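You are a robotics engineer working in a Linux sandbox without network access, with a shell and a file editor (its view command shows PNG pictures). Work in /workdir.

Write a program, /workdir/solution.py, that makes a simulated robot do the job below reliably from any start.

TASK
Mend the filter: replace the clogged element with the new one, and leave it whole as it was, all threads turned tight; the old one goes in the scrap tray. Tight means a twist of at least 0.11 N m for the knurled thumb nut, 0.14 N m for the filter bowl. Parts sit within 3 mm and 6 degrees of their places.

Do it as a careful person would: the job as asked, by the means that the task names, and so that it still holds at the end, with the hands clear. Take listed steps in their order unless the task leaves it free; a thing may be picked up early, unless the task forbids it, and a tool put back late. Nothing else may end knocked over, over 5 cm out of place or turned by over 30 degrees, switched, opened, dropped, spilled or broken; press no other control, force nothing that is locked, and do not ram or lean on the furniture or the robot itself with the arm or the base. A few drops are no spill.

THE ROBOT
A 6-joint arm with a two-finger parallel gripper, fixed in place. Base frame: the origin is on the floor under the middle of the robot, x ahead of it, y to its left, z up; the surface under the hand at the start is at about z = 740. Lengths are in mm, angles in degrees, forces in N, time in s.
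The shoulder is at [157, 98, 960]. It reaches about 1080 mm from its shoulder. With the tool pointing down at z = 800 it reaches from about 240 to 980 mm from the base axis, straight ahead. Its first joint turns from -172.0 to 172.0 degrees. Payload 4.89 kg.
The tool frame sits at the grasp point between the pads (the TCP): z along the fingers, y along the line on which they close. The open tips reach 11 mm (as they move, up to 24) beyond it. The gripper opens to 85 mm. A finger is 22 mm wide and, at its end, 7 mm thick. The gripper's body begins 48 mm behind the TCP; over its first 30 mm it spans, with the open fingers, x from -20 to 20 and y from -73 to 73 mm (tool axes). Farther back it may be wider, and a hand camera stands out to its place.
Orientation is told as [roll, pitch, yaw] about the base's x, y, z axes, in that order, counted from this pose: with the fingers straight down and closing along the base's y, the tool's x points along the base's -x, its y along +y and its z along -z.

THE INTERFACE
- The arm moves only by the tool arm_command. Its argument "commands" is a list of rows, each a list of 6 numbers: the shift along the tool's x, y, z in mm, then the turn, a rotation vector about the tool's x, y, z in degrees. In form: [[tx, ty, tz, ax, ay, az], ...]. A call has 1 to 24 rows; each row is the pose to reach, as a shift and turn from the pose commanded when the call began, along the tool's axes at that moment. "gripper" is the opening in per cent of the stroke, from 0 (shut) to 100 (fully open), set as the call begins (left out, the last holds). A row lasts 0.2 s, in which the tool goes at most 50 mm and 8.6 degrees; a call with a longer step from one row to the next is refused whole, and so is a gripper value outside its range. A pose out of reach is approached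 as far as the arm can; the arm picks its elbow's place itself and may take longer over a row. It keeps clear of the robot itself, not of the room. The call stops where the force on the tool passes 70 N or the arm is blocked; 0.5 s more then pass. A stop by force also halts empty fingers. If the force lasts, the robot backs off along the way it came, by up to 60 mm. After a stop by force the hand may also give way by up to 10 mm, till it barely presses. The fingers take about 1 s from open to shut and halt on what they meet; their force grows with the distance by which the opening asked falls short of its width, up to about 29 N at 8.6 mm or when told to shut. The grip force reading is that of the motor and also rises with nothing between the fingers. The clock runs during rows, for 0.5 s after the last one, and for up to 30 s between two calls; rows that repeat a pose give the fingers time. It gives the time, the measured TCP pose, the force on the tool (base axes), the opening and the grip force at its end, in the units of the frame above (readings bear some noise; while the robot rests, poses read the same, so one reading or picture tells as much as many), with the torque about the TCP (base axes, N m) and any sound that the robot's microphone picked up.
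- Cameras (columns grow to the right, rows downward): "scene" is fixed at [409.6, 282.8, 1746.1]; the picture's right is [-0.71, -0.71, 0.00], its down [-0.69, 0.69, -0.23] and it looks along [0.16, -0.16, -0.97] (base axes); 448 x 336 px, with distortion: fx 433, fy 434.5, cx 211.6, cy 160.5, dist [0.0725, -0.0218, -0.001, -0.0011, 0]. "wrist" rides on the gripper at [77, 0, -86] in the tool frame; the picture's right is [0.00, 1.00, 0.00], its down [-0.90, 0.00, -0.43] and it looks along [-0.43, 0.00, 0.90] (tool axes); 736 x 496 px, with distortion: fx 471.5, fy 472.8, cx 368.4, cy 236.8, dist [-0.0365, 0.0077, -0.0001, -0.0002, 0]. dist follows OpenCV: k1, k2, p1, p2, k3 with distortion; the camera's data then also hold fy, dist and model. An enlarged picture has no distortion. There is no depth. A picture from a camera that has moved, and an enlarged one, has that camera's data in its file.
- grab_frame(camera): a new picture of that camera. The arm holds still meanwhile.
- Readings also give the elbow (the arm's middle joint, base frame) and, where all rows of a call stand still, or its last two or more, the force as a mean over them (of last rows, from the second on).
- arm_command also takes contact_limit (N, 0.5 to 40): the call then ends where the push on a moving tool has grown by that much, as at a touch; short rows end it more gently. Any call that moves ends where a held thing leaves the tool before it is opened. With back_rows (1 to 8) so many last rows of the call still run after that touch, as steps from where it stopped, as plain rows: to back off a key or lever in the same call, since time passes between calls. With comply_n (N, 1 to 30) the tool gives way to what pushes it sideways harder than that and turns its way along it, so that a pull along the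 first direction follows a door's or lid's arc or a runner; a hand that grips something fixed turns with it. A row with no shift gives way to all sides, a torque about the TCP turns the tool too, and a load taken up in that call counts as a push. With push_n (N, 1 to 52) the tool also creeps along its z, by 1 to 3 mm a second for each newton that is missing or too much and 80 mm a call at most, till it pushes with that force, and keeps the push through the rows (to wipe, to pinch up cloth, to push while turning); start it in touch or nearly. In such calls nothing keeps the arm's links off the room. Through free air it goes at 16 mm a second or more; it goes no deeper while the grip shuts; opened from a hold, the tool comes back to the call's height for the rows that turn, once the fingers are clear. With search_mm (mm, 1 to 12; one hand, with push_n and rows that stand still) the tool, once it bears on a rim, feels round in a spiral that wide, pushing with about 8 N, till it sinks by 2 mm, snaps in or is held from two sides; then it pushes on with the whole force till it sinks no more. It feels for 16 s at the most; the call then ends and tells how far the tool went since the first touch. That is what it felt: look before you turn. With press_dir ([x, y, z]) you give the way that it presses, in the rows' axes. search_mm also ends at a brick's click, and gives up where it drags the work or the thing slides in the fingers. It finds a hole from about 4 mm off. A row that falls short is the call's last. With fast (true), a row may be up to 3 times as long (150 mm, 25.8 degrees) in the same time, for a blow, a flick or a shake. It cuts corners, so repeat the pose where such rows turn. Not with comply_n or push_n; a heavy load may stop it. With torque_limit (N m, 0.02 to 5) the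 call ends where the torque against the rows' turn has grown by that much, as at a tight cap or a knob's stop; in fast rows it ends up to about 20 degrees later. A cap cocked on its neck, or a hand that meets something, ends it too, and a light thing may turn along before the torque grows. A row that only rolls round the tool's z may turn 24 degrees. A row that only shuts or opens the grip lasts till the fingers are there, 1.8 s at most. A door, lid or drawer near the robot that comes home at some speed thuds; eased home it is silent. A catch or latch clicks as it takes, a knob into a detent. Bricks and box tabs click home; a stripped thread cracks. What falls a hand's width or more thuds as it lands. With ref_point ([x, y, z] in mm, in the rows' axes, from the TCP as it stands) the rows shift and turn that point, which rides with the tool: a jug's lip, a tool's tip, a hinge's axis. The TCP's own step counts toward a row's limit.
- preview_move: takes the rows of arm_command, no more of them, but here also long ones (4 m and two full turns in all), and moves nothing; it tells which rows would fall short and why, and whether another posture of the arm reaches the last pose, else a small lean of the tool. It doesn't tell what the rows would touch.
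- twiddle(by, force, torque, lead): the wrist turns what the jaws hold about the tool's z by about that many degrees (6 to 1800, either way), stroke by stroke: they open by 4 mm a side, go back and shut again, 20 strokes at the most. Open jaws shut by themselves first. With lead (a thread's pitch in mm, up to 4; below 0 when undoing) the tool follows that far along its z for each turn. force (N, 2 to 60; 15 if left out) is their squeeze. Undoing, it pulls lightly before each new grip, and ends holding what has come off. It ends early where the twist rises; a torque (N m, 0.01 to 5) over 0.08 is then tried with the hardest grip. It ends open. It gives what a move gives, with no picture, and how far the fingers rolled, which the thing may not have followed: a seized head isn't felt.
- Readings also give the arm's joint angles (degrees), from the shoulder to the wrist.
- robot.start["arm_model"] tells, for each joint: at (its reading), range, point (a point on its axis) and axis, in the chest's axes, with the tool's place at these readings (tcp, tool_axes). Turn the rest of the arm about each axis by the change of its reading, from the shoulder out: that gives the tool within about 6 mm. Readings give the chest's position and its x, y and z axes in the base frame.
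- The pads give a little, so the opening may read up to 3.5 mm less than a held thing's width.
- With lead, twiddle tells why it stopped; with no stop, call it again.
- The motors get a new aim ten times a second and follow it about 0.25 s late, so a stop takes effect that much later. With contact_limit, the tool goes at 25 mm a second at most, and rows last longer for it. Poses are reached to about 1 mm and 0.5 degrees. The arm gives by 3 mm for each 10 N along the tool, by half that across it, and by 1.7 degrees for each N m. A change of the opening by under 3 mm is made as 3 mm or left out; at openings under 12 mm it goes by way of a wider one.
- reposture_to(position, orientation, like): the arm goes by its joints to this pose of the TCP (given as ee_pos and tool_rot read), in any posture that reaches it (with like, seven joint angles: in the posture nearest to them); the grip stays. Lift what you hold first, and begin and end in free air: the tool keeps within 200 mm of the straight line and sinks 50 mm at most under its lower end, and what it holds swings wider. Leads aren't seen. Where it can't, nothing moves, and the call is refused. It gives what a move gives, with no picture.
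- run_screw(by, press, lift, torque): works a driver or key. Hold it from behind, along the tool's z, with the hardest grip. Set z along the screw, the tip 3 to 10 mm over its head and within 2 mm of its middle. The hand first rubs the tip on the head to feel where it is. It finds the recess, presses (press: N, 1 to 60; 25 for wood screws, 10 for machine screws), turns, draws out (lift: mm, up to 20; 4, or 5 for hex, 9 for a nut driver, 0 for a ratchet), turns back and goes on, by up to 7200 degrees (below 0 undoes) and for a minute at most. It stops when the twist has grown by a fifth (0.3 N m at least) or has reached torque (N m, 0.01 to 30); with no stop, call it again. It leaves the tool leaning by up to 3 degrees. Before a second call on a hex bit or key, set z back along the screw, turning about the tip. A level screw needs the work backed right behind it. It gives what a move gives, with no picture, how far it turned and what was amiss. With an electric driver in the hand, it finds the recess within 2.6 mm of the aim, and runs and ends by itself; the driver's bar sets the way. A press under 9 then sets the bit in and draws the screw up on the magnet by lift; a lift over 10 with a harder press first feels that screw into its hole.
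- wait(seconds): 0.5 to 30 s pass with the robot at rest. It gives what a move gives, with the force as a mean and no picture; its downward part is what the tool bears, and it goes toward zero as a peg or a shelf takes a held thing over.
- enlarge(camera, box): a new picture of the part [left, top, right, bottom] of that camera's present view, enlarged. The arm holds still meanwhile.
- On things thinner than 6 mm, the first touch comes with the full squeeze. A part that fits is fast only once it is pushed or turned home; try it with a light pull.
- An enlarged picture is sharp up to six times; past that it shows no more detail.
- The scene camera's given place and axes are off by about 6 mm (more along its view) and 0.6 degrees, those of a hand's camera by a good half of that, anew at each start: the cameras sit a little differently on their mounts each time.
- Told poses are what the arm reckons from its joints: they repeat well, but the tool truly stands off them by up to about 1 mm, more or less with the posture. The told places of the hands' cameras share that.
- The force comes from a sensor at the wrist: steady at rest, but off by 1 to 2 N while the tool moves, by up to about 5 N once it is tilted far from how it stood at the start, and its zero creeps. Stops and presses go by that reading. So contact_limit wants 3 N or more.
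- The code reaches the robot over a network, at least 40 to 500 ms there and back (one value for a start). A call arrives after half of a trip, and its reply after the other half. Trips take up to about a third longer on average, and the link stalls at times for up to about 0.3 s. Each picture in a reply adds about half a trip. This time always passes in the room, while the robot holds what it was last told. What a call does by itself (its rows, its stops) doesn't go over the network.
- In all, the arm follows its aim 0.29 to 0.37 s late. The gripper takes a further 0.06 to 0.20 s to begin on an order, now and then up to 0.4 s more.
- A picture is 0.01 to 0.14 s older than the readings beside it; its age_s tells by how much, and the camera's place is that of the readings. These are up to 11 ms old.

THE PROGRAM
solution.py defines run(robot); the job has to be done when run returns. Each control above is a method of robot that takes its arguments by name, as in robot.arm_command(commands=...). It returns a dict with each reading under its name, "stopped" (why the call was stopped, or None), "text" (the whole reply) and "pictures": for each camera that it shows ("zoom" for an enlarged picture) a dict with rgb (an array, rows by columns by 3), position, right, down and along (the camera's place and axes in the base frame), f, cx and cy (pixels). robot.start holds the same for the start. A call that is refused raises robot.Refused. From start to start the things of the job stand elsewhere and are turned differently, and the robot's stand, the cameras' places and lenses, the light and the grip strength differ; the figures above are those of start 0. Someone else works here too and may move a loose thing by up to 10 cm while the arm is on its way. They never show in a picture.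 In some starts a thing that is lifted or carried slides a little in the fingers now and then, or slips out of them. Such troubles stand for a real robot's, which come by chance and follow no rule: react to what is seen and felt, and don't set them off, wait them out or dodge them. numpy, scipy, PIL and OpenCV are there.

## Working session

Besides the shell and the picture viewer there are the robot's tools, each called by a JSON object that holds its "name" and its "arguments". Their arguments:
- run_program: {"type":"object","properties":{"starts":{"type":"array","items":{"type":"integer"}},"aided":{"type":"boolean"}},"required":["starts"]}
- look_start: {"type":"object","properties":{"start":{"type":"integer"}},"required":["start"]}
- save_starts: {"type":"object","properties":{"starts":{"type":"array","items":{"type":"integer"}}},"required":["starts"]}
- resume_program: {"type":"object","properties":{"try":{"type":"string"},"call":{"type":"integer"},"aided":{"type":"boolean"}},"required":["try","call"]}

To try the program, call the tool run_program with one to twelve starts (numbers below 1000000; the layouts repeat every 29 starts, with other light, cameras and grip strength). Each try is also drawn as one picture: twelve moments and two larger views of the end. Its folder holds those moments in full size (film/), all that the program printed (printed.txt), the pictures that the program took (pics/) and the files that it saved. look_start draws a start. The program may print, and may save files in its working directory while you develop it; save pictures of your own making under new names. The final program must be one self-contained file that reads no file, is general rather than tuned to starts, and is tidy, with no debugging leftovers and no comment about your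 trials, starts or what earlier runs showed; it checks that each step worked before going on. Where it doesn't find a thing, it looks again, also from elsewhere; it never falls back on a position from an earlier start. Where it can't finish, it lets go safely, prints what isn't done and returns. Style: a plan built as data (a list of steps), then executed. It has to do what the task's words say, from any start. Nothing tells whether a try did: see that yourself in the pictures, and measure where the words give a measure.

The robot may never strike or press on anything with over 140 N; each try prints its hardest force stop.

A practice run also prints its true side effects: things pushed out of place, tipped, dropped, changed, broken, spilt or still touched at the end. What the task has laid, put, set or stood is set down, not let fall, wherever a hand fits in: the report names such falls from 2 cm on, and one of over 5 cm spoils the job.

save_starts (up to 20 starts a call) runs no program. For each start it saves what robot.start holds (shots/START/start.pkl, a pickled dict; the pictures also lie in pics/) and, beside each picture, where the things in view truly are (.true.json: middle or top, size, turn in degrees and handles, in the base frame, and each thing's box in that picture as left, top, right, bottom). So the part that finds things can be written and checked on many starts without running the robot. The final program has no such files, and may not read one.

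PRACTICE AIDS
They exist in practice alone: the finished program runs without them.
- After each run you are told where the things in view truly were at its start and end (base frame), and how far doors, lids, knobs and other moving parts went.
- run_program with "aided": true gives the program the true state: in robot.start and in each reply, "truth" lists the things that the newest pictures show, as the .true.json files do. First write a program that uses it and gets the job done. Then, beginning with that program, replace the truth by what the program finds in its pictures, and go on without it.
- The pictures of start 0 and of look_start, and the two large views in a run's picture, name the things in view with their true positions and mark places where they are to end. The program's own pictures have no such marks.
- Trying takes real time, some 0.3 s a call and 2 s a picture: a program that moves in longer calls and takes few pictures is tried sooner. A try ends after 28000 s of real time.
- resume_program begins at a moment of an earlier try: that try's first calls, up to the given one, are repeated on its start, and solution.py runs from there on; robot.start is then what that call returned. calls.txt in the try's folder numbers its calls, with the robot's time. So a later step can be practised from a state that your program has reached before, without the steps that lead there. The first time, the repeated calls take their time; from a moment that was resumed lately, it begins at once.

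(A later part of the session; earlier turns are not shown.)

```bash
    (620, 30, 1130, 0), (620, 400, 1130, 0), (720, 230, 1130, 0), (480, 230, 1130, 0), (600, 560, 1100, 40),
    (640, -200, 1130, -30), (700, 330, 1060, 90), (740, 60, 1060, -90))]


class Job:
    def __init__(self, robot):
        self.robot = robot
        self.arm = Arm(robot)
        self.bench = Bench()
        self.mount = np.zeros(6)
        self.hand_from_camera = camera_pose(robot.start["pictures"]["wrist"]).inverse @ self.arm.hand
        self.held = None        # the part in the fingers,
        self.grasp = None       # its pose in the tool frame,
        self.spun = 0.0         # and its heading less the tool's

    # -- getting about and looking

    def cruise(self):
        """The height of the TCP at which the hand can go anywhere."""
        return CRUISE + max(24.0, self.held.hold if self.held else 0.0)

    def go(self, aim, **options):
        if self.arm.move(aim, **options):
            raise Trouble("the arm was stopped on its way")

    def travel(self, aim, opening=None):
        """Go to a pose by way of the height at which nothing is in the way."""
        here = self.arm.aim
        if flat_distance(here.point, aim.point) > 15 or max(abs(here.yaw - aim.yaw), abs(here.pitch - aim.pitch)) > 8:
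            height = max(self.cruise(), aim.point[2])
            if here.point[2] < height - 2:
                self.go(here.at(height).within_reach())
            if aim.point[2] < height:
                self.go(aim.at(height).within_reach(), opening=opening)
        self.go(aim, rest=1, opening=opening)
        self.arm.tare()

    def feel(self, aim, step=1.5, limit=3.0):
        """Move slowly to a pose. True if something was touched on the way."""
        return self.arm.move(aim, step=step, contact_limit=limit)

    def look(self):
        """A picture from the hand. What is held is measured in it, and then left out of it."""
        picture = self.robot.grab_frame(camera="wrist")["pictures"]["wrist"]
        view = View(picture, self.mount, camera_pose(picture) @ self.hand_from_camera, self.arm.opening)
        if self.held:
            self.measure_grasp(view)
            view.hide((view.hand @ self.grasp)(rims(self.held.shape)))
        return view

    def find(self, thing):
        """Look for a thing from above its last place, and then from all round the bench."""
        near = [Aim(at_height(self.bench.places[thing].origin, 1030))] if thing in self.bench.places else []
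        for aim in near + LOOKOUTS:
            self.travel(aim.within_reach(), None if self.held else STROKE)
            if self.bench.sight(thing, self.look(), 0.5):
                return
        raise Trouble(f"the {thing.name} is nowhere to be seen")

    def line_up(self, thing, aim_for, opening=None):
        """Go to the pose that `aim_for` gives for a thing, till a look from there shows it unmoved."""
        for _ in range(5):
            aim = aim_for()
            self.travel(aim.within_reach(), opening)
            view = self.look()
            if not self.bench.sight(thing, view):
                self.find(thing)
                continue
            for part in self.bench.loose_parts():
                if part is not thing and view.shows(self.bench.places[part](rims(part.shape))).mean() > 0.6:
                    self.bench.sight(part, view, SURE)
            if flat_distance(aim_for().point, aim.point) < 8:
                return view
        raise Trouble(f"the {thing.name} does not keep still")

    def merit(self, aim, part, load=None):
        """How good a pose is for taking or leaving a part: by its room, its reach and a straight wrist."""
        points = aim.hand(hand_points(part.gape))
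        room = self.bench.room(points, part)
        if load is not None:
            room = min(room, self.bench.room(load + 0.1 * UP + POCKET_DEPTH * UP, part))
        wrist = abs(self.arm.yaw_for_wrist(aim.point, 0) - aim.yaw)
        return min(room, AMPLE, spare_reach(aim.hand) + AMPLE, WRIST_END - wrist) - abs(aim.yaw) / 100

    # -- holding

    def close_on(self, part, pose, aim):
        """Shut the fingers on a part that is at `pose`."""
        self.arm.grip(0)
        if abs(self.arm.opening - 2 * part.radius) > 3.5:
            self.arm.grip(part.gape)
            raise Trouble(f"the fingers did not close squarely on the {part.name}")
        self.note_held(part, pose, aim)

    def note_held(self, part, pose, aim):
        inside = aim.hand.inverse @ pose
        lean = np.degrees(np.arctan2(inside.axis[0], inside.axis[2]))
        self.held, self.grasp = part, Pose(inside.origin * [1, 0, 1], turn("y", lean))
        self.spun = heading(pose.axes[:, 1]) - 90.0 - aim.yaw
        self.arm.held_width = self.arm.opening
        self.bench.places.pop(part, None)

    def held_pose(self):
        return self.arm.hand @ self.grasp @ Pose(0 * UP, turn("z", self.spun))

    def let_go(self):
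        part, pose = self.held, self.held_pose()
        self.arm.grip(part.gape)
        self.held = None
        return pose

    def measure_grasp(self, view):
        """See how the held part sits in the fingers; it may have slid along them or swung."""
        shape, before = self.held.shape, view.hand @ self.grasp
        steady = fit(shape, before, [view], (2, 0.3, 0.2, 0.2, 0.2, 0), (5, 3, 2))
        pinch = Pose(view.hand([0, 0, 12]), view.hand.axes)
        swung = [pinch @ Pose(0 * UP, turn("y", angle)) @ pinch.inverse @ before for angle in steps_within(40, 4)]
        starts = [steady] + view.scan(shape, swung, (9, 0, 15), 1.0)
        fits = [fit(shape, start, [view], (3, 0.3, 3, 0.2, 5, 0), (4, 3, 2, 2)) for start in starts]
        free = max(fits, key=lambda pose: view.match(shape, pose))
        slid = view.match(shape, free) > view.match(shape, steady) + 0.06
        self.grasp = view.hand.inverse @ (free if slid else steady)

    def aim_to_stand(self, foot, yaw):
        """The pose of the tool in which the held part stands upright at `foot`."""
        axis = self.grasp.axis
        pitch = float(np.degrees(np.arctan2(axis[0], -axis[2])))
        return Aim(foot - tool_axes(yaw, pitch) @ self.grasp.origin, yaw, pitch)

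    def grasps(self, part, pose):
        """The poses in which the fingers might take a loose part."""
        if pose.tilt < 45:
            return [(Aim(pose.origin + part.hold * UP, yaw), pose) for yaw in YAWS]
        ends = [pose] + [pose @ Pose(part.height * UP, turn("y", 180))] * part.two_ended
        options = []
        for end, (pitch, about) in itertools.product(ends, ((-40, 180), (50, 0))):
            yaw = wrap(heading(end.axis) + about)
            pinch = end([0, 0, max(part.height - 18, min(part.height, 15))])
            depth = np.clip(part.radius - 8, 6, 20)
            aim = Aim(pinch - tool_axes(yaw, pitch)[:, 2] * (tip_reach(2 * part.radius) - depth), yaw, pitch)
            options += [(aim.raised(rise), end) for rise in (0, 3)]
        return options

    def best_grasp(self, part):
        options = self.grasps(part, self.bench.places[part])
        return max(options, key=lambda option: self.merit(option[0], part))

    def pick_up(self, part):
        """Take a loose part, whether it stands or lies."""
        places = self.bench.places
        views = [self.line_up(part, lambda: Aim(at_height(places[part](part.height / 2 * UP), self.cruise())), STROKE)]
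        aim, _ = self.best_grasp(part)
        top = places[part](rims(part.shape))[:, 2].max()
        self.travel(aim.at(max(aim.point[2], top + 10) + 30), part.gape + 10)
        views.append(self.look())
        before = places[part]
        if not self.bench.sight(part, views[-1]) or flat_distance(before.origin, places[part].origin) > 8:
            raise Trouble(f"the {part.name} is no longer where it was")
        lying = places[part].tilt > 45
        places[part] = fit(part.shape, places[part], views, (2, 3, 3, 8, 5, 0) if lying else (3, 3, 1, 1, 1, 0))
        aim, pose = min(self.grasps(part, places[part]),
                        key=lambda option: abs(option[0].yaw - aim.yaw) + abs(option[0].point[2] - aim.point[2]))
        self.go(aim.at(self.arm.aim.point[2] - 8), opening=part.gape)
        if self.feel(aim, 3.0) and self.arm.hand.origin[2] > aim.point[2] + 4:
            raise Trouble(f"the hand met something on its way to the {part.name}")
        self.close_on(part, pose, replace(aim, point=self.arm.hand.origin))
        self.go(self.arm.aim.raised(20), step=8)

    def set_down(self, ground, spots):
        """Stand the held part on the first of the spots that has room; `ground` is what they depend on."""
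        part = self.held

        def choice():
            best = []
            for foot in spots():
                load = foot + rims(part.shape)
                aims = [self.aim_to_stand(foot, yaw) for yaw in YAWS]
                merits = [min(self.merit(aim, part, load), AMPLE + spare_reach(aim.at(self.cruise()).hand))
                          for aim in aims]
                best.append((max(merits), aims[int(np.argmax(merits))]))
                if max(merits) > 4:
                    break
            return max(best, key=lambda item: item[0])[1]

        self.line_up(ground, lambda: choice().at(self.cruise()))
        aim = choice()
        self.travel(aim.raised(16))
        self.feel(aim.raised(6), 3.0) or self.feel(aim.raised(-6))
        if self.arm.hand.origin[2] > aim.point[2] + 4.5:
            raise Trouble(f"the {part.name} met something before it stood")
        self.bench.places[part] = self.let_go()
        self.go(self.arm.aim.raised(45), step=15)
        self.line_up(part, lambda: self.arm.aim.at(self.cruise()))

    # -- the filter

    def over_filter(self, z, yaw=0.0):
        return Aim(at_height(self.bench.places[HEAD].origin, z), yaw)

    def tug(self):
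        """Pull lightly on what is held. True if it is fast."""
        low, slack = self.arm.aim, self.arm.force[2]
        self.arm.move(low.raised(2.5), step=1.3, rest=2)
        return self.arm.force[2] < slack - 3.0

    def wind_back(self, part, z, wrist):
        """Open round a threaded part, roll the wrist to this angle and centre the hand again."""
        self.arm.roll(self.arm.wrist - wrist, opening=2 * part.radius + 9)
        self.go(self.over_filter(z, self.arm.aim.yaw))

    def unscrew(self, part, z):
        """Turn a part off its thread, stroke by stroke; it ends held."""
        for _ in range(int(1.6 * part.thread / part.lead) + 3):
            self.wind_back(part, z, WRIST_END)
            self.arm.roll(self.arm.wrist + WRIST_END, part.lead, opening=0)
            if abs(self.arm.opening - 2 * part.radius) > 3.5:
                break
            z = min(z + part.lead * 2 * WRIST_END / 360, TABLE + part.seat + part.thread + part.hold)
            if not self.tug():
                return
        self.arm.grip(part.gape)
        raise Trouble(f"the {part.name} does not come off its thread")

    def take_off(self, part):
        """Take the uppermost part off the filter."""
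        self.line_up(HEAD, lambda: self.over_filter(self.cruise() + 8), part.gape)
        seat = self.bench.seat_of(part)
        aim = self.over_filter(seat.origin[2] + part.hold)
        self.go(aim.at(max(aim.point[2], seat.origin[2] + part.height + 20) + 10))
        if self.feel(aim, 4.0) and self.arm.hand.origin[2] > aim.point[2] + 4:
            raise Trouble(f"the hand met something on its way to the {part.name}")
        if part.lead:
            self.unscrew(part, aim.point[2])
            self.note_held(part, Pose(self.arm.hand.origin - part.hold * UP), self.arm.aim)
        else:
            self.close_on(part, seat, replace(aim, point=self.arm.hand.origin))
            if self.feel(self.arm.aim.raised(10), 1.0, 13.0):
                self.let_go()
                raise Trouble(f"the {part.name} does not come off")
        self.bench.fitted.remove(part)
        self.go(self.over_filter(self.cruise(), self.arm.aim.yaw), step=12)

    def offer(self, part, yaw_for):
        """Lower the held part onto the filter till it bears; how far above its seat it then is."""
        clear = TABLE + max(solid.high for solid in (ROD, *stacked(self.bench.fitted))) + 10

        def aim_at(z):
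            return self.aim_to_stand(at_height(self.bench.places[HEAD].origin, z), yaw_for())

        self.line_up(HEAD, lambda: aim_at(clear + 8))
        if not self.sits_square():
            raise Trouble(f"the {part.name} has slid in the fingers")
        self.go(aim_at(clear - 4))
        self.feel(aim_at(TABLE + part.seat + part.thread + 7), 2.5) or self.feel(aim_at(TABLE + part.seat - 4), 1.0)
        return self.held_pose().origin[2] - TABLE - part.seat

    def sits_square(self):
        """Whether the held part is near enough to how it should be held to be fitted so."""
        lean = abs(self.aim_to_stand(0 * UP, 0).pitch)
        aside, _, deep = self.grasp.origin
        return lean < (2.5 if self.held.lead else 10) and abs(aside) < 5 and -2.5 < deep - self.held.hold < 6

    def screw_on(self, part):
        """Turn a part that bears on its thread down to its seat and tighten it."""
        travel = 360 * part.thread / part.lead
        z, turned, snug = self.arm.aim.point[2] - 0.8, 0.0, False
        self.go(self.arm.aim.at(z))
        while not snug:
            first, start = turned == 0, self.arm.wrist
            near = turned + 2 * WRIST_END > travel - 240
            snug = self.arm.roll(start - WRIST_END, part.lead, 8.0 if first or near else 15.0,
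                                 self.grasp.origin * first, opening=0, torque_limit=0.08)
            turned += self.arm.wrist - start
            z -= part.lead * (self.arm.wrist - start) / 360
            if first:
                if not self.tug():
                    raise Trouble(f"the {part.name} did not catch its thread")
                self.go(self.arm.aim.at(z))
                self.held = None
                self.bench.fitted.append(part)
                self.arm.held_width = None
            if turned > travel + 1100:
                raise Trouble(f"the {part.name} does not reach its seat")
            z = max(z, TABLE + part.seat + part.hold - 0.5)
            if not snug or self.arm.wrist > WRIST_END - 35:
                self.wind_back(part, z, 0 if snug else -WRIST_END)
        if turned < travel - 450:
            raise Trouble(f"the {part.name} binds on its thread")
        self.tighten(part)

    def tighten(self, part):
        self.arm.grip(0)
        twists = []
        while len(twists) < 14 and (not twists or twists[-1] < 1.5 * part.tight):
            self.arm.roll(-2.5, part.lead)
            twists.append(abs(self.arm.twist))
        if np.median(twists[-3:]) < 1.15 * part.tight and twists[-1] < 1.5 * part.tight:
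            raise Trouble(f"the {part.name} does not get tight")

    def push_home(self, part):
        self.feel(self.arm.aim.raised(-14), 0.7, 24.0)

    def shows_fitted(self, part, most):
        """Whether a look shows the part on the filter, at most this far above its seat."""
        view = self.line_up(HEAD, lambda: self.over_filter(self.cruise() + 8), STROKE)
        seat = self.bench.seat_of(part)
        starts = view.scan(part.shape, [seat @ Pose(most / 2 * UP)], (0, 0, most / 2 + 1), 1.0)
        poses = [fit(part.shape, start, [view], (0.4, 0.4, 3, 0.3, 0.3, 0)) for start in starts]
        return any(self.bench.score(part, pose, view) > SEEN and pose.origin[2] < seat.origin[2] + most
                   for pose in poses)

    def fetch(self, part):
        """Get a part into the hand from wherever it is."""
        if self.held is not part:
            if part in self.bench.fitted:
                self.take_off(part)
            else:
                self.pick_up(part)

    def recover(self, trouble):
        """Get the hand into the clear after a trouble, and find out where a lost part has gone."""
        lost = self.held if isinstance(trouble, Slipped) else None
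        if lost:
            where = self.held_pose().origin
            self.held = None
            if lost in self.bench.fitted:
                self.bench.fitted.remove(lost)
        elif not self.held and self.arm.opening < STROKE - 14:
            self.arm.grip(self.arm.opening + 10)
        self.arm.move(self.arm.aim.at(max(self.cruise(), self.arm.aim.point[2])).within_reach(), step=15)
        if lost:
            self.robot.wait(seconds=2.0)
            if flat_distance(where, self.bench.places[HEAD].origin) < 40 and self.shows_fitted(lost, 14):
                self.bench.fitted.append(lost)
            else:
                self.bench.places[lost] = Pose(at_height(where, self.bench.floor_under(where, lost.radius)))

    # -- the steps

    def survey(self):
        """Find the filter, the board, the tray and the new element."""
        views = []
        for aim in LOOKOUTS[:2]:
            self.travel(aim, STROKE)
            views.append(self.look())
        self.bench.take_in(views)
        for thing in (HEAD, BOARD, TRAY, NEW):
            score, pose = max((self.bench.search(thing, view) for view in views), key=lambda item: item[0])
            if score > 0.55:
                self.bench.places[thing] = pose
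            else:
                self.find(thing)

    def measure_filter(self):
        """Look at the filter from all round, which also tells how the camera sits on the hand."""
        views = [self.line_up(HEAD, lambda: self.over_filter(TABLE + 290), STROKE)]
        shape = HEAD.shape + stacked([GUARD]) + stacked([BOWL])[:1]
        for yaw in (-90, 90, 0):
            self.travel(self.over_filter(TABLE + 185, yaw))
            views.append(self.look())
            self.mount[:] = 0
            for view in views:
                view.set_mount(self.mount)
            pose = fit(shape, self.bench.places[HEAD], views, LEVEL, (16, 12, 8, 5, 3, 2, 2, 2), mount=self.mount)
            self.bench.places[HEAD] = pose
        if min(view.match(shape, pose) for view in views) < 0.55:
            self.mount[:] = 0
            raise Trouble("the views of the filter do not agree")

    def make_ready(self, part):
        """Stand the new part in its pocket if it lies, or stands where the others are to go."""
        if self.held is None:
            place = self.bench.places[part]
            taken = [other.pocket for other in self.bench.fitted if other.pocket]
            spot = self.bench.places[BOARD].local(place.origin)
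            if place.tilt < 45 and all(flat_distance(spot, pocket) > pocket[2] + 45 for pocket in taken):
                return
        self.park(part)

    def park(self, part):
        self.fetch(part)
        self.set_down(BOARD, lambda: self.bench.spots(part))
        if self.bench.places[part].tilt > 45:
            raise Trouble(f"the {part.name} fell over")

    def scrap(self, part):
        places = self.bench.places
        self.fetch(part)
        self.set_down(TRAY, lambda: [places[TRAY](4 * UP)])
        if np.abs(places[TRAY].local(places[part](part.height / 2 * UP))[:2]).max() > 42:
            raise Trouble(f"the {part.name} is not in the tray")

    def put_on(self, part):
        """Fit a part on the filter and make it fast."""
        self.fetch(part)
        if not self.sits_square():
            self.park(part)
            self.fetch(part)
        head = self.bench.places[HEAD]
        if part.lead:
            gap = self.offer(part, lambda: self.arm.yaw_for_wrist(head.origin, -WRIST_END))
        else:
            turned = wrap(heading(head.axes[:, 0]) - self.spun) * (part is GUARD)
            gap = self.offer(part, lambda: turned if abs(turned) < 135 else wrap(turned + 180))
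        if gap > part.thread + (6 if part is GUARD else 2.5):
            raise Trouble(f"the {part.name} does not go onto the filter")
        if part.lead:
            self.screw_on(part)
            self.arm.grip(part.gape)
        else:
            if part is GUARD:
                self.push_home(part)
            self.let_go()
            self.bench.fitted.append(part)
        self.go(self.arm.aim.at(self.cruise()), step=15)
        if not self.shows_fitted(part, 2.5):
            raise Trouble(f"the {part.name} is not on its seat")

    def withdraw(self):
        self.travel(LOOKOUTS[0], STROKE)

    def give_up(self):
        """Leave what is held standing on the bench, and take the hand away."""
        if self.held:
            part = self.held
            self.set_down(BOARD, lambda: self.bench.spots(part))
        self.withdraw()
E
cat > p6_plan.py <<'E'


# ---------------------------------------------------------------- the plan

PLAN = [
    ("look over the bench", Job.survey),
    ("measure the filter", Job.measure_filter),
    ("stand the new element ready", Job.make_ready, NEW),
    ("pull off the guard", Job.park, GUARD),
    ("unscrew the bowl", Job.park, BOWL),
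    ("unscrew the thumb nut", Job.park, NUT),
    ("lift off the baffle", Job.park, BAFFLE),
    ("put the clogged element in the scrap tray", Job.scrap, OLD),
    ("fit the new element", Job.put_on, NEW),
    ("fit the baffle", Job.put_on, BAFFLE),
    ("screw the thumb nut tight", Job.put_on, NUT),
    ("screw the bowl tight", Job.put_on, BOWL),
    ("push the guard home", Job.put_on, GUARD),
    ("take the hand away", Job.withdraw),
]
ATTEMPTS = 7


def carry_out(job, name, action, *arguments):
    """Try a step till it works. False if it never does."""
    trouble = None
    for _ in range(ATTEMPTS):
        try:
            if trouble:
                job.recover(trouble)
            action(job, *arguments)
            return True
        except (Trouble, job.robot.Refused) as error:
            trouble = error
            print(f"{name}: {error}")
    return False


def run(robot):
    job = Job(robot)
    for index, step in enumerate(PLAN):
        if not carry_out(job, *step):
            carry_out(job, "let go safely", Job.give_up)
            print("Not done:", "; ".join(name for name, *_ in PLAN[index:]))
            return
    print("The filter is mended.")
E
cat > spy.py <<'E'


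# ---- development wrapper: logs calls, keeps pictures with truth
import pickle as _pk, time as _time, traceback as _tb, sys as _sys, copy as _copy
class Spy:
    SKIP=('clock','ee_pos','tool_rot','contact_force','torque','gripper_width','grip_force','joint angles','elbow','chest position','chest axes',"joints allow a turn about the tool's z of",'mean force')
    def __init__(s, robot):
        s.r = robot; s.start = robot.start; s.Refused = robot.Refused; s.last = robot.start; s.n = 0; s.tag = ''; s.job = None; s.depth = 0
        s.f = open('log.txt', 'w'); s.T = {}; s.note(robot.start)
        if 'wrist' not in s.start['pictures']:
            s.start = dict(s.start); s.start['pictures'] = robot.grab_frame(camera='wrist')['pictures']; s.n += 1
    def say(s, *a): print(' ' * s.depth, *a, file=s.f, flush=True)
    def note(s, r):
        for t in r.get('truth') or []:
            if 'centre' not in t or 'yaw' not in t or 'mailer' in t['name']: continue
            o = s.T.get(t['name'])
            if o is None or np.abs(np.subtract(o['centre'], t['centre'])).max() > 0.5 or o['tilt'] != t['tilt']:
                s.say('      TRUE', t['name'], *[int(v) for v in t['centre']], 'yaw', int(t['yaw']), 'tilt', t['tilt'])
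            s.T[t['name']] = t
    def state(s):
        j = s.job
        if j is None: return None
        P = lambda p: None if p is None else (p.origin, p.axes)
        return dict(mount=j.mount.copy(), held=j.held and j.held.name, grasp=P(j.grasp), spun=j.spun, places={t.name: P(p) for t, p in j.bench.places.items()},
                    fitted=[p.name for p in j.bench.fitted], white=j.bench.table_colour, leaflet=j.bench.leaflet, hfc=P(j.hand_from_camera), width=j.arm.held_width)
    def __getattr__(s, name):
        def call(**k):
            r = getattr(s.r, name)(**k); s.n += 1
            if 'ee_pos' in r:
                s.last = r
                s.say(s.n, f"t{r['clock']:.0f}", *r['ee_pos'], 'r', *r['tool_rot'], 'F', *np.round(r.get('mean force', r['contact_force']), 1), 'T', r['torque'][2], 'w', r['gripper_width'],
                      *[l.split('; the commanded')[0].replace('the force on the tool changed by as much as was asked', 'touch') for l in r['text'].split('\n') if l.split(':')[0] not in s.SKIP])
            for cam, pic in r['pictures'].items():
                pic = dict(pic); pic['png'] = cv2.imencode('.png', pic.pop('rgb'))[1]
                tag = s.tag + '_' + _sys._getframe(3).f_code.co_name if s.job else s.tag
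                s.note(r)
                _pk.dump(dict(pic=pic, tag=tag, p=s.last['ee_pos'], rot=s.last['tool_rot'], w=s.last['gripper_width'], truth=r.get('truth'), T=dict(s.T), state=s.state()), open(f'snap_{s.n:03d}_{tag}.pkl', 'wb'))
                s.say(s.n, 'PIC', tag)
            s.note(r)
            return r
        return call
def _fmt(x):
    if isinstance(x, Thing): return x.name
    if isinstance(x, Pose): return f"[{x.origin[0]:.1f} {x.origin[1]:.1f} {x.origin[2]:.1f} tilt {x.tilt:.0f} yaw {heading(x.axes[:, 0] if x.tilt < 45 else x.axis):.0f}]"
    if isinstance(x, Aim): return f"<{x.point[0]:.1f} {x.point[1]:.1f} {x.point[2]:.1f} y{x.yaw:.0f} p{x.pitch:.1f}>"
    if isinstance(x, tuple): return '(' + ' '.join(map(_fmt, x)) + ')'
    if isinstance(x, (float, np.floating)): return f'{x:.2f}'
    if isinstance(x, View) or callable(x) or isinstance(x, list): return '.'
    return str(x)
def restore(job, st):
    things = {t.name: t for t in (HEAD, BOARD, TRAY, GUARD, BOWL, NUT, BAFFLE, OLD, NEW)}
    A = lambda p: Pose(np.array(p[0]), np.array(p[1]))
    job.mount = np.array(st['mount']); job.held = things.get(st['held']); job.grasp = st['grasp'] and A(st['grasp']); job.spun = st['spun']
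    job.bench.places = {things[n]: A(p) for n, p in st['places'].items()}; job.bench.fitted = [things[n] for n in st['fitted']]
    job.bench.table_colour = np.array(st['white']); job.bench.leaflet = np.array(st['leaflet']); job.arm.held_width = st['width']; job.hand_from_camera = A(st['hfc'])
def watch(robot):
    s = Spy(robot)
    def wrap_(cls, name, before=True, after=None):
        f = getattr(cls, name)
        def g(self, *a, **k):
            if before: s.say('>', name, *map(_fmt, a))
            s.depth += 1
            try: r = f(self, *a, **k)
            except Exception as e:
                s.say('!', name, repr(e)); raise
            finally: s.depth -= 1
            if after: s.say('<', name, *[_fmt(x) for x in after(self, a, r)])
            return r
        setattr(cls, name, g)
    for n in ('find', 'pick_up', 'set_down', 'unscrew', 'take_off', 'screw_on', 'tighten', 'push_home', 'recover'): wrap_(Job, n)
    wrap_(Job, 'look', False)
    for n in ('offer', 'shows_fitted'): wrap_(Job, n, True, lambda j, a, r: [r])
    wrap_(Job, 'best_grasp', False, lambda j, a, r: [r[0], j.merit(r[0], a[0])])
    wrap_(Job, 'measure_grasp', False, lambda j, a, r: [j.held, *j.grasp.origin, 'lean', j.aim_to_stand(0 * UP, 0).pitch, 'match', a[0].match(j.held.shape, a[0].hand @ j.grasp)])
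    wrap_(Bench, 'sight', False, lambda b, a, r: [a[0], r, b.places.get(a[0]), b.score(a[0], b.places[a[0]], a[1]) if a[0] in b.places else None])
    init = Job.__init__
    def init2(self, r): init(self, r); s.job = self
    Job.__init__ = init2
    co = carry_out
    def co2(job, name, action, *a):
        s.tag = (action.__name__ + '-' + (a[0].name.split()[-1 if a[0] not in (OLD, NEW) else 0] if a else '')); s.say('=====', name, 'at call', s.n, 'cpu', round(_time.process_time()), 'mount', np.round(job.mount * [1, 1, 1, 57.3, 57.3, 57.3], 2))
        _pk.dump(s.state(), open(f'state_{s.n:03d}.pkl', 'wb'))
        try: return co(job, name, action, *a)
        except Exception:
            s.say(_tb.format_exc()); raise
    globals()['carry_out'] = co2
    return s
_run = run
def run(robot):
    _run(watch(robot))
E
cat > ../mk.sh <<'E'
#!/bin/bash
# usage: mk.sh [extra files]   builds solution.py
cd /workdir/dev; cat p0_head.py p1_arm.py p2_shapes.py p3_vision.py p4_bench.py p5_job.py p6_plan.py "$@" > ../solution.py; python -m py_compile ../solution.py && wc -l ../solution.py
E
chmod +x ../mk.sh; ../mk.sh spy.py; python t5.py | grep -A4 start4; python -m pyflakes ../solution.py 2>&1 | head
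```

```text
1317 ../solution.py
5_start4 leaflet from head [174.]
    er head [(0.79, ([2, -3], 0, 0)), (0.83, ([-1, -1], 0, 180))] 0.6
    e board [(0.16, ([31, -42], 0, 90)), (0.79, ([-1, -3], 0, 0))] 0.3
    ap tray [(0.93, ([-2, 0], 0, 2)), (0.07, ([-6, 3], 0, -179))] 0.2
    element [(0.2, ([-110, -160, -7], 90, 125)), (0.94, ([-1, -3, 0], 0, -162))] 0.5
python3.13: No module named pyflakes
```

```bash
cd /workdir; ls; ls dev; wc -l dev/*.py; cat mk.sh; cat dev/p0_head.py dev/p1_arm.py
```

```text
__pycache__
dev
lay.py
mk.sh
pics
runs
shots
solution.py
start0
base.py
cam.py
data.py
e1.py
lib1.py
mont.py
p0_head.py
p1_arm.py
p2_shapes.py
p3_vision.py
p4_bench.py
p5_job.py
p6_plan.py
shapefit.py
spy.py
t0.py
t1.py
t2.py
t3.py
t4.py
t5.py
t6.py
tv.py
   60 dev/base.py
   24 dev/cam.py
   10 dev/data.py
   22 dev/e1.py
   56 dev/lib1.py
    8 dev/mont.py
   96 dev/p0_head.py
  164 dev/p1_arm.py
  172 dev/p2_shapes.py
  185 dev/p3_vision.py
  129 dev/p4_bench.py
  435 dev/p5_job.py
   46 dev/p6_plan.py
   48 dev/shapefit.py
   90 dev/spy.py
    8 dev/t0.py
   12 dev/t1.py
   16 dev/t2.py
   24 dev/t3.py
   12 dev/t4.py
   14 dev/t5.py
   10 dev/t6.py
   19 dev/tv.py
 1660 total
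#!/bin/bash
# usage: mk.sh [extra files]   builds solution.py
cd /workdir/dev; cat p0_head.py p1_arm.py p2_shapes.py p3_vision.py p4_bench.py p5_job.py p6_plan.py "$@" > ../solution.py; python -m py_compile ../solution.py && wc -l ../solution.py
"""Replace the clogged element of a bowl filter.

The filter comes apart from the top (guard, bowl, thumb nut, baffle, element) onto its
service board, and goes together again the other way round. Things are found by colour in
the hand camera's pictures and measured by laying the edges of simple solids over them.
PLAN, at the end, lists the steps. Lengths are in mm, angles in degrees.
"""
import itertools
from dataclasses import dataclass, field, replace

import cv2
import numpy as np
from scipy.spatial import ConvexHull
from scipy.spatial.transform import Rotation

TABLE = 740.0
UP = np.array([0.0, 0.0, 1.0])
TOOL_DOWN = np.diag([-1.0, 1.0, -1.0])


class Trouble(Exception):
    """A step did not work out."""


class Slipped(Trouble):
    """The part in the hand is no longer there."""


# ---------------------------------------------------------------- geometry

def turn(axes, degrees):
    return Rotation.from_euler(axes, degrees, degrees=True).as_matrix()


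def spin(vector):
    return Rotation.from_rotvec(vector).as_matrix()


def tool_axes(yaw, pitch=0.0):
    """Tool axes for a heading and a lean; a lean below zero lowers the hand camera."""
    return turn("yz", [pitch, yaw]) @ TOOL_DOWN


def at_height(point, z):
    return np.array([point[0], point[1], z], float)


def flat_distance(a, b):
    return float(np.hypot(a[0] - b[0], a[1] - b[1]))


def heading(vector):
    return float(np.degrees(np.arctan2(vector[1], vector[0])))


def wrap(angle):
    return (angle + 180.0) % 360.0 - 180.0


def unit(vector):
    return vector / np.maximum(np.linalg.norm(vector, axis=-1, keepdims=True), 1e-9)


def grid(*ranges):
    return np.array(list(itertools.product(*ranges)), float)


def steps_within(reach, step):
    return step * np.arange(-(reach // step), reach // step + 1)


@dataclass
class Pose:
    origin: np.ndarray
    axes: np.ndarray = field(default_factory=lambda: np.eye(3))

    def __call__(self, points):
        return self.origin + np.asarray(points, float) @ self.axes.T

    def __matmul__(self, other):
        return Pose(self(other.origin), self.axes @ other.axes)

    def local(self, points):
        return (np.asarray(points, float) - self.origin) @ self.axes

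    @property
    def inverse(self):
        return Pose(-self.origin @ self.axes, self.axes.T)

    @property
    def axis(self):
        return self.axes[:, 2]

    @property
    def tilt(self):
        return float(np.degrees(np.arccos(np.clip(self.axes[2, 2], -1, 1))))


# ---------------------------------------------------------------- the arm

STROKE = 85.0
GIVE = np.array([0.15, 0.15, 0.3])          # mm per newton, tool axes
MAX_ROWS = 24
WRIST_END = 160.0                           # how far the last joint is rolled either way
WRIST_BACK = 242.0                          # from the TCP back to the wrist's middle
SWING_CENTRE = np.array([60.0, 0.0, 960.0])
WRIST_REACH = 905.0


def tip_reach(opening):
    """How far the fingertips stand beyond the TCP."""
    return float(np.interp(opening, [0, 22, 28, 36, 46, 56, 70, 85],
                           [23.8, 24.1, 23.7, 23.0, 21.7, 19.8, 16.3, 11.0]))


def finger_boxes(opening):
    """The fingers and their links as boxes in the tool frame: the ranges of x, y and z."""
    tip, half = tip_reach(opening), opening / 2
    return [((-x, x), (side * inner, side * outer), (back, front))
            for side in (-1, 1)
            for x, inner, outer, back, front in ((11, half, half + 8, tip - 19, tip),
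                                                 (11, half, half + 15, tip - 38, tip - 19),
                                                 (18, half, half + 27, tip - 52, tip - 38),
                                                 (20, half + 4, min(half + 42, 73), -48, tip - 52))]


def hand_points(opening):
    """Points that fill the fingers, the gripper's body, its camera and the wrist, in the tool frame."""
    half = min(opening / 2 + 42, 73)
    boxes = finger_boxes(opening) + [((-20, 20), (-half, half), (-78, -48)), ((-38, 38), (-38, 38), (-150, -78)),
                                     ((55, 98), (-30, 30), (-110, -72)), ((-50, 50), (-50, 50), (-290, -150))]
    return np.vstack([grid(*(np.linspace(a, b, 2 + int(abs(b - a) / 14)) for a, b in box)) for box in boxes])


def spare_reach(hand):
    return WRIST_REACH - float(np.linalg.norm(hand([0, 0, -WRIST_BACK]) - SWING_CENTRE))


@dataclass
class Aim:
    """A pose of the tool, as the moves take it."""
    point: np.ndarray
    yaw: float = 0.0
    pitch: float = 0.0

    @property
    def hand(self):
        return Pose(self.point, tool_axes(self.yaw, self.pitch))

    def at(self, z):
        return replace(self, point=at_height(self.point, z))

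    def raised(self, rise):
        return self.at(self.point[2] + rise)

    def within_reach(self):
        """The same pose, drawn toward the robot if it has to be."""
        inward = unit(at_height(SWING_CENTRE - self.point, 0))
        return replace(self, point=self.point + 1.15 * max(0.0, -spare_reach(self.hand)) * inward)


class Arm:
    """Absolute moves on top of arm_command, which takes steps from the commanded pose."""

    def __init__(self, robot):
        self.robot = robot
        self.reading = robot.start
        self.held_width = None
        self.tare()
        self.commanded = self.hand

    @property
    def hand(self):
        return Pose(np.array(self.reading["ee_pos"], float), turn("xyz", self.reading["tool_rot"]) @ TOOL_DOWN)

    @property
    def opening(self):
        return self.reading["gripper_width"]

    @property
    def raw_force(self):
        return np.array(self.reading.get("mean force", self.reading["contact_force"]), float)

    @property
    def force(self):
        return self.raw_force - self.zero

    @property
    def twist(self):
        return self.reading["torque"][2]

    @property
    def wrist(self):
        return self.reading["joint angles"][-1]

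    @property
    def aim(self):
        """The commanded pose; its heading counts on past half a turn, as the wrist joint does."""
        rough = self.reading["joint angles"][0] - self.wrist
        yaw = rough + wrap(heading(self.commanded.axes[:, 1]) - 90.0 - rough)
        along = turn("z", -yaw) @ self.commanded.axis
        return Aim(self.commanded.origin, yaw, float(np.degrees(np.arctan2(-along[0], -along[2]))))

    def yaw_for_wrist(self, point, wrist):
        """About which heading the tool has at `point` when the wrist joint stands at this angle."""
        swing = wrap(heading(point - SWING_CENTRE) - heading(self.hand.origin - SWING_CENTRE))
        return self.reading["joint angles"][0] + swing - wrist

    def tare(self):
        self.zero = self.raw_force

    def send(self, rows, opening=None, **options):
        """Run rows and keep track of the commanded pose. True if something stopped them."""
        if opening is not None:
            options["gripper"] = float(np.clip(100.0 * opening / STROKE, 0, 100))
            self.held_width = None if opening else self.held_width
        rows = np.array(rows, float)
        self.reading = self.robot.arm_command(commands=rows.tolist(), **options)
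        stopped, hand = self.reading["stopped"], self.hand
        asked = self.commanded @ Pose(rows[-1, :3], spin(np.radians(rows[-1, 3:])))
        load = self.force @ hand.axes
        loaded = np.linalg.norm(load) > 1.5 and hand.axis[2] < -0.99
        felt = hand(-GIVE * load * loaded)
        trust = 1.0 if stopped or "push_n" in options or np.linalg.norm(felt - asked.origin) > 3 else 0.5
        lag = Rotation.from_matrix(asked.axes.T @ hand.axes).as_rotvec()
        self.commanded = Pose(asked.origin + trust * (felt - asked.origin), asked.axes @ spin(trust * lag))
        if self.held_width and (self.opening < self.held_width - 6.0 or "left the tool" in (stopped or "")):
            self.held_width = None
            raise Slipped("it slipped out of the fingers")
        return bool(stopped)

    def move(self, goal, step=45.0, rest=0, **options):
        """Go straight to a pose, in rows of at most `step` mm. True if something stopped it."""
        while True:
            start = self.aim
            shift, swing, lean = goal.point - start.point, goal.yaw - start.yaw, goal.pitch - start.pitch
            count = int(np.ceil(max(np.linalg.norm(shift) / step, np.hypot(swing, lean) / 7.8, 1)))
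            rows = []
            for share in np.arange(1, min(count, MAX_ROWS - rest) + 1) / count:
                aim = Aim(start.point + share * shift, start.yaw + share * swing, start.pitch + share * lean)
                row = self.commanded.inverse @ aim.hand
                rows.append([*row.origin, *Rotation.from_matrix(row.axes).as_rotvec(degrees=True)])
            last = len(rows) == count
            stopped = self.send(rows + rows[-1:] * rest * last, **options)
            if stopped or last:
                return stopped

    def grip(self, opening):
        self.send([[0] * 6], opening=opening)

    def roll(self, degrees, lead=0.0, step=23.0, about=(0.0, 0.0), **options):
        """Turn about a line along the tool (above zero: anticlockwise from above), as on a thread."""
        about = at_height(about, 0)
        count = int(np.ceil(max(abs(degrees) / step, 1)))
        for done in range(0, count, MAX_ROWS - 1):
            angles = degrees / count * np.arange(1, min(count - done, MAX_ROWS - 1) + 1)
            rows = [[*(about - turn("z", -angle) @ about - lead * angle / 360 * UP), 0, 0, -angle] for angle in angles]
            if self.send([[0] * 6] * ("opening" in options and not done) + rows, **options):
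                return True
        return False
```

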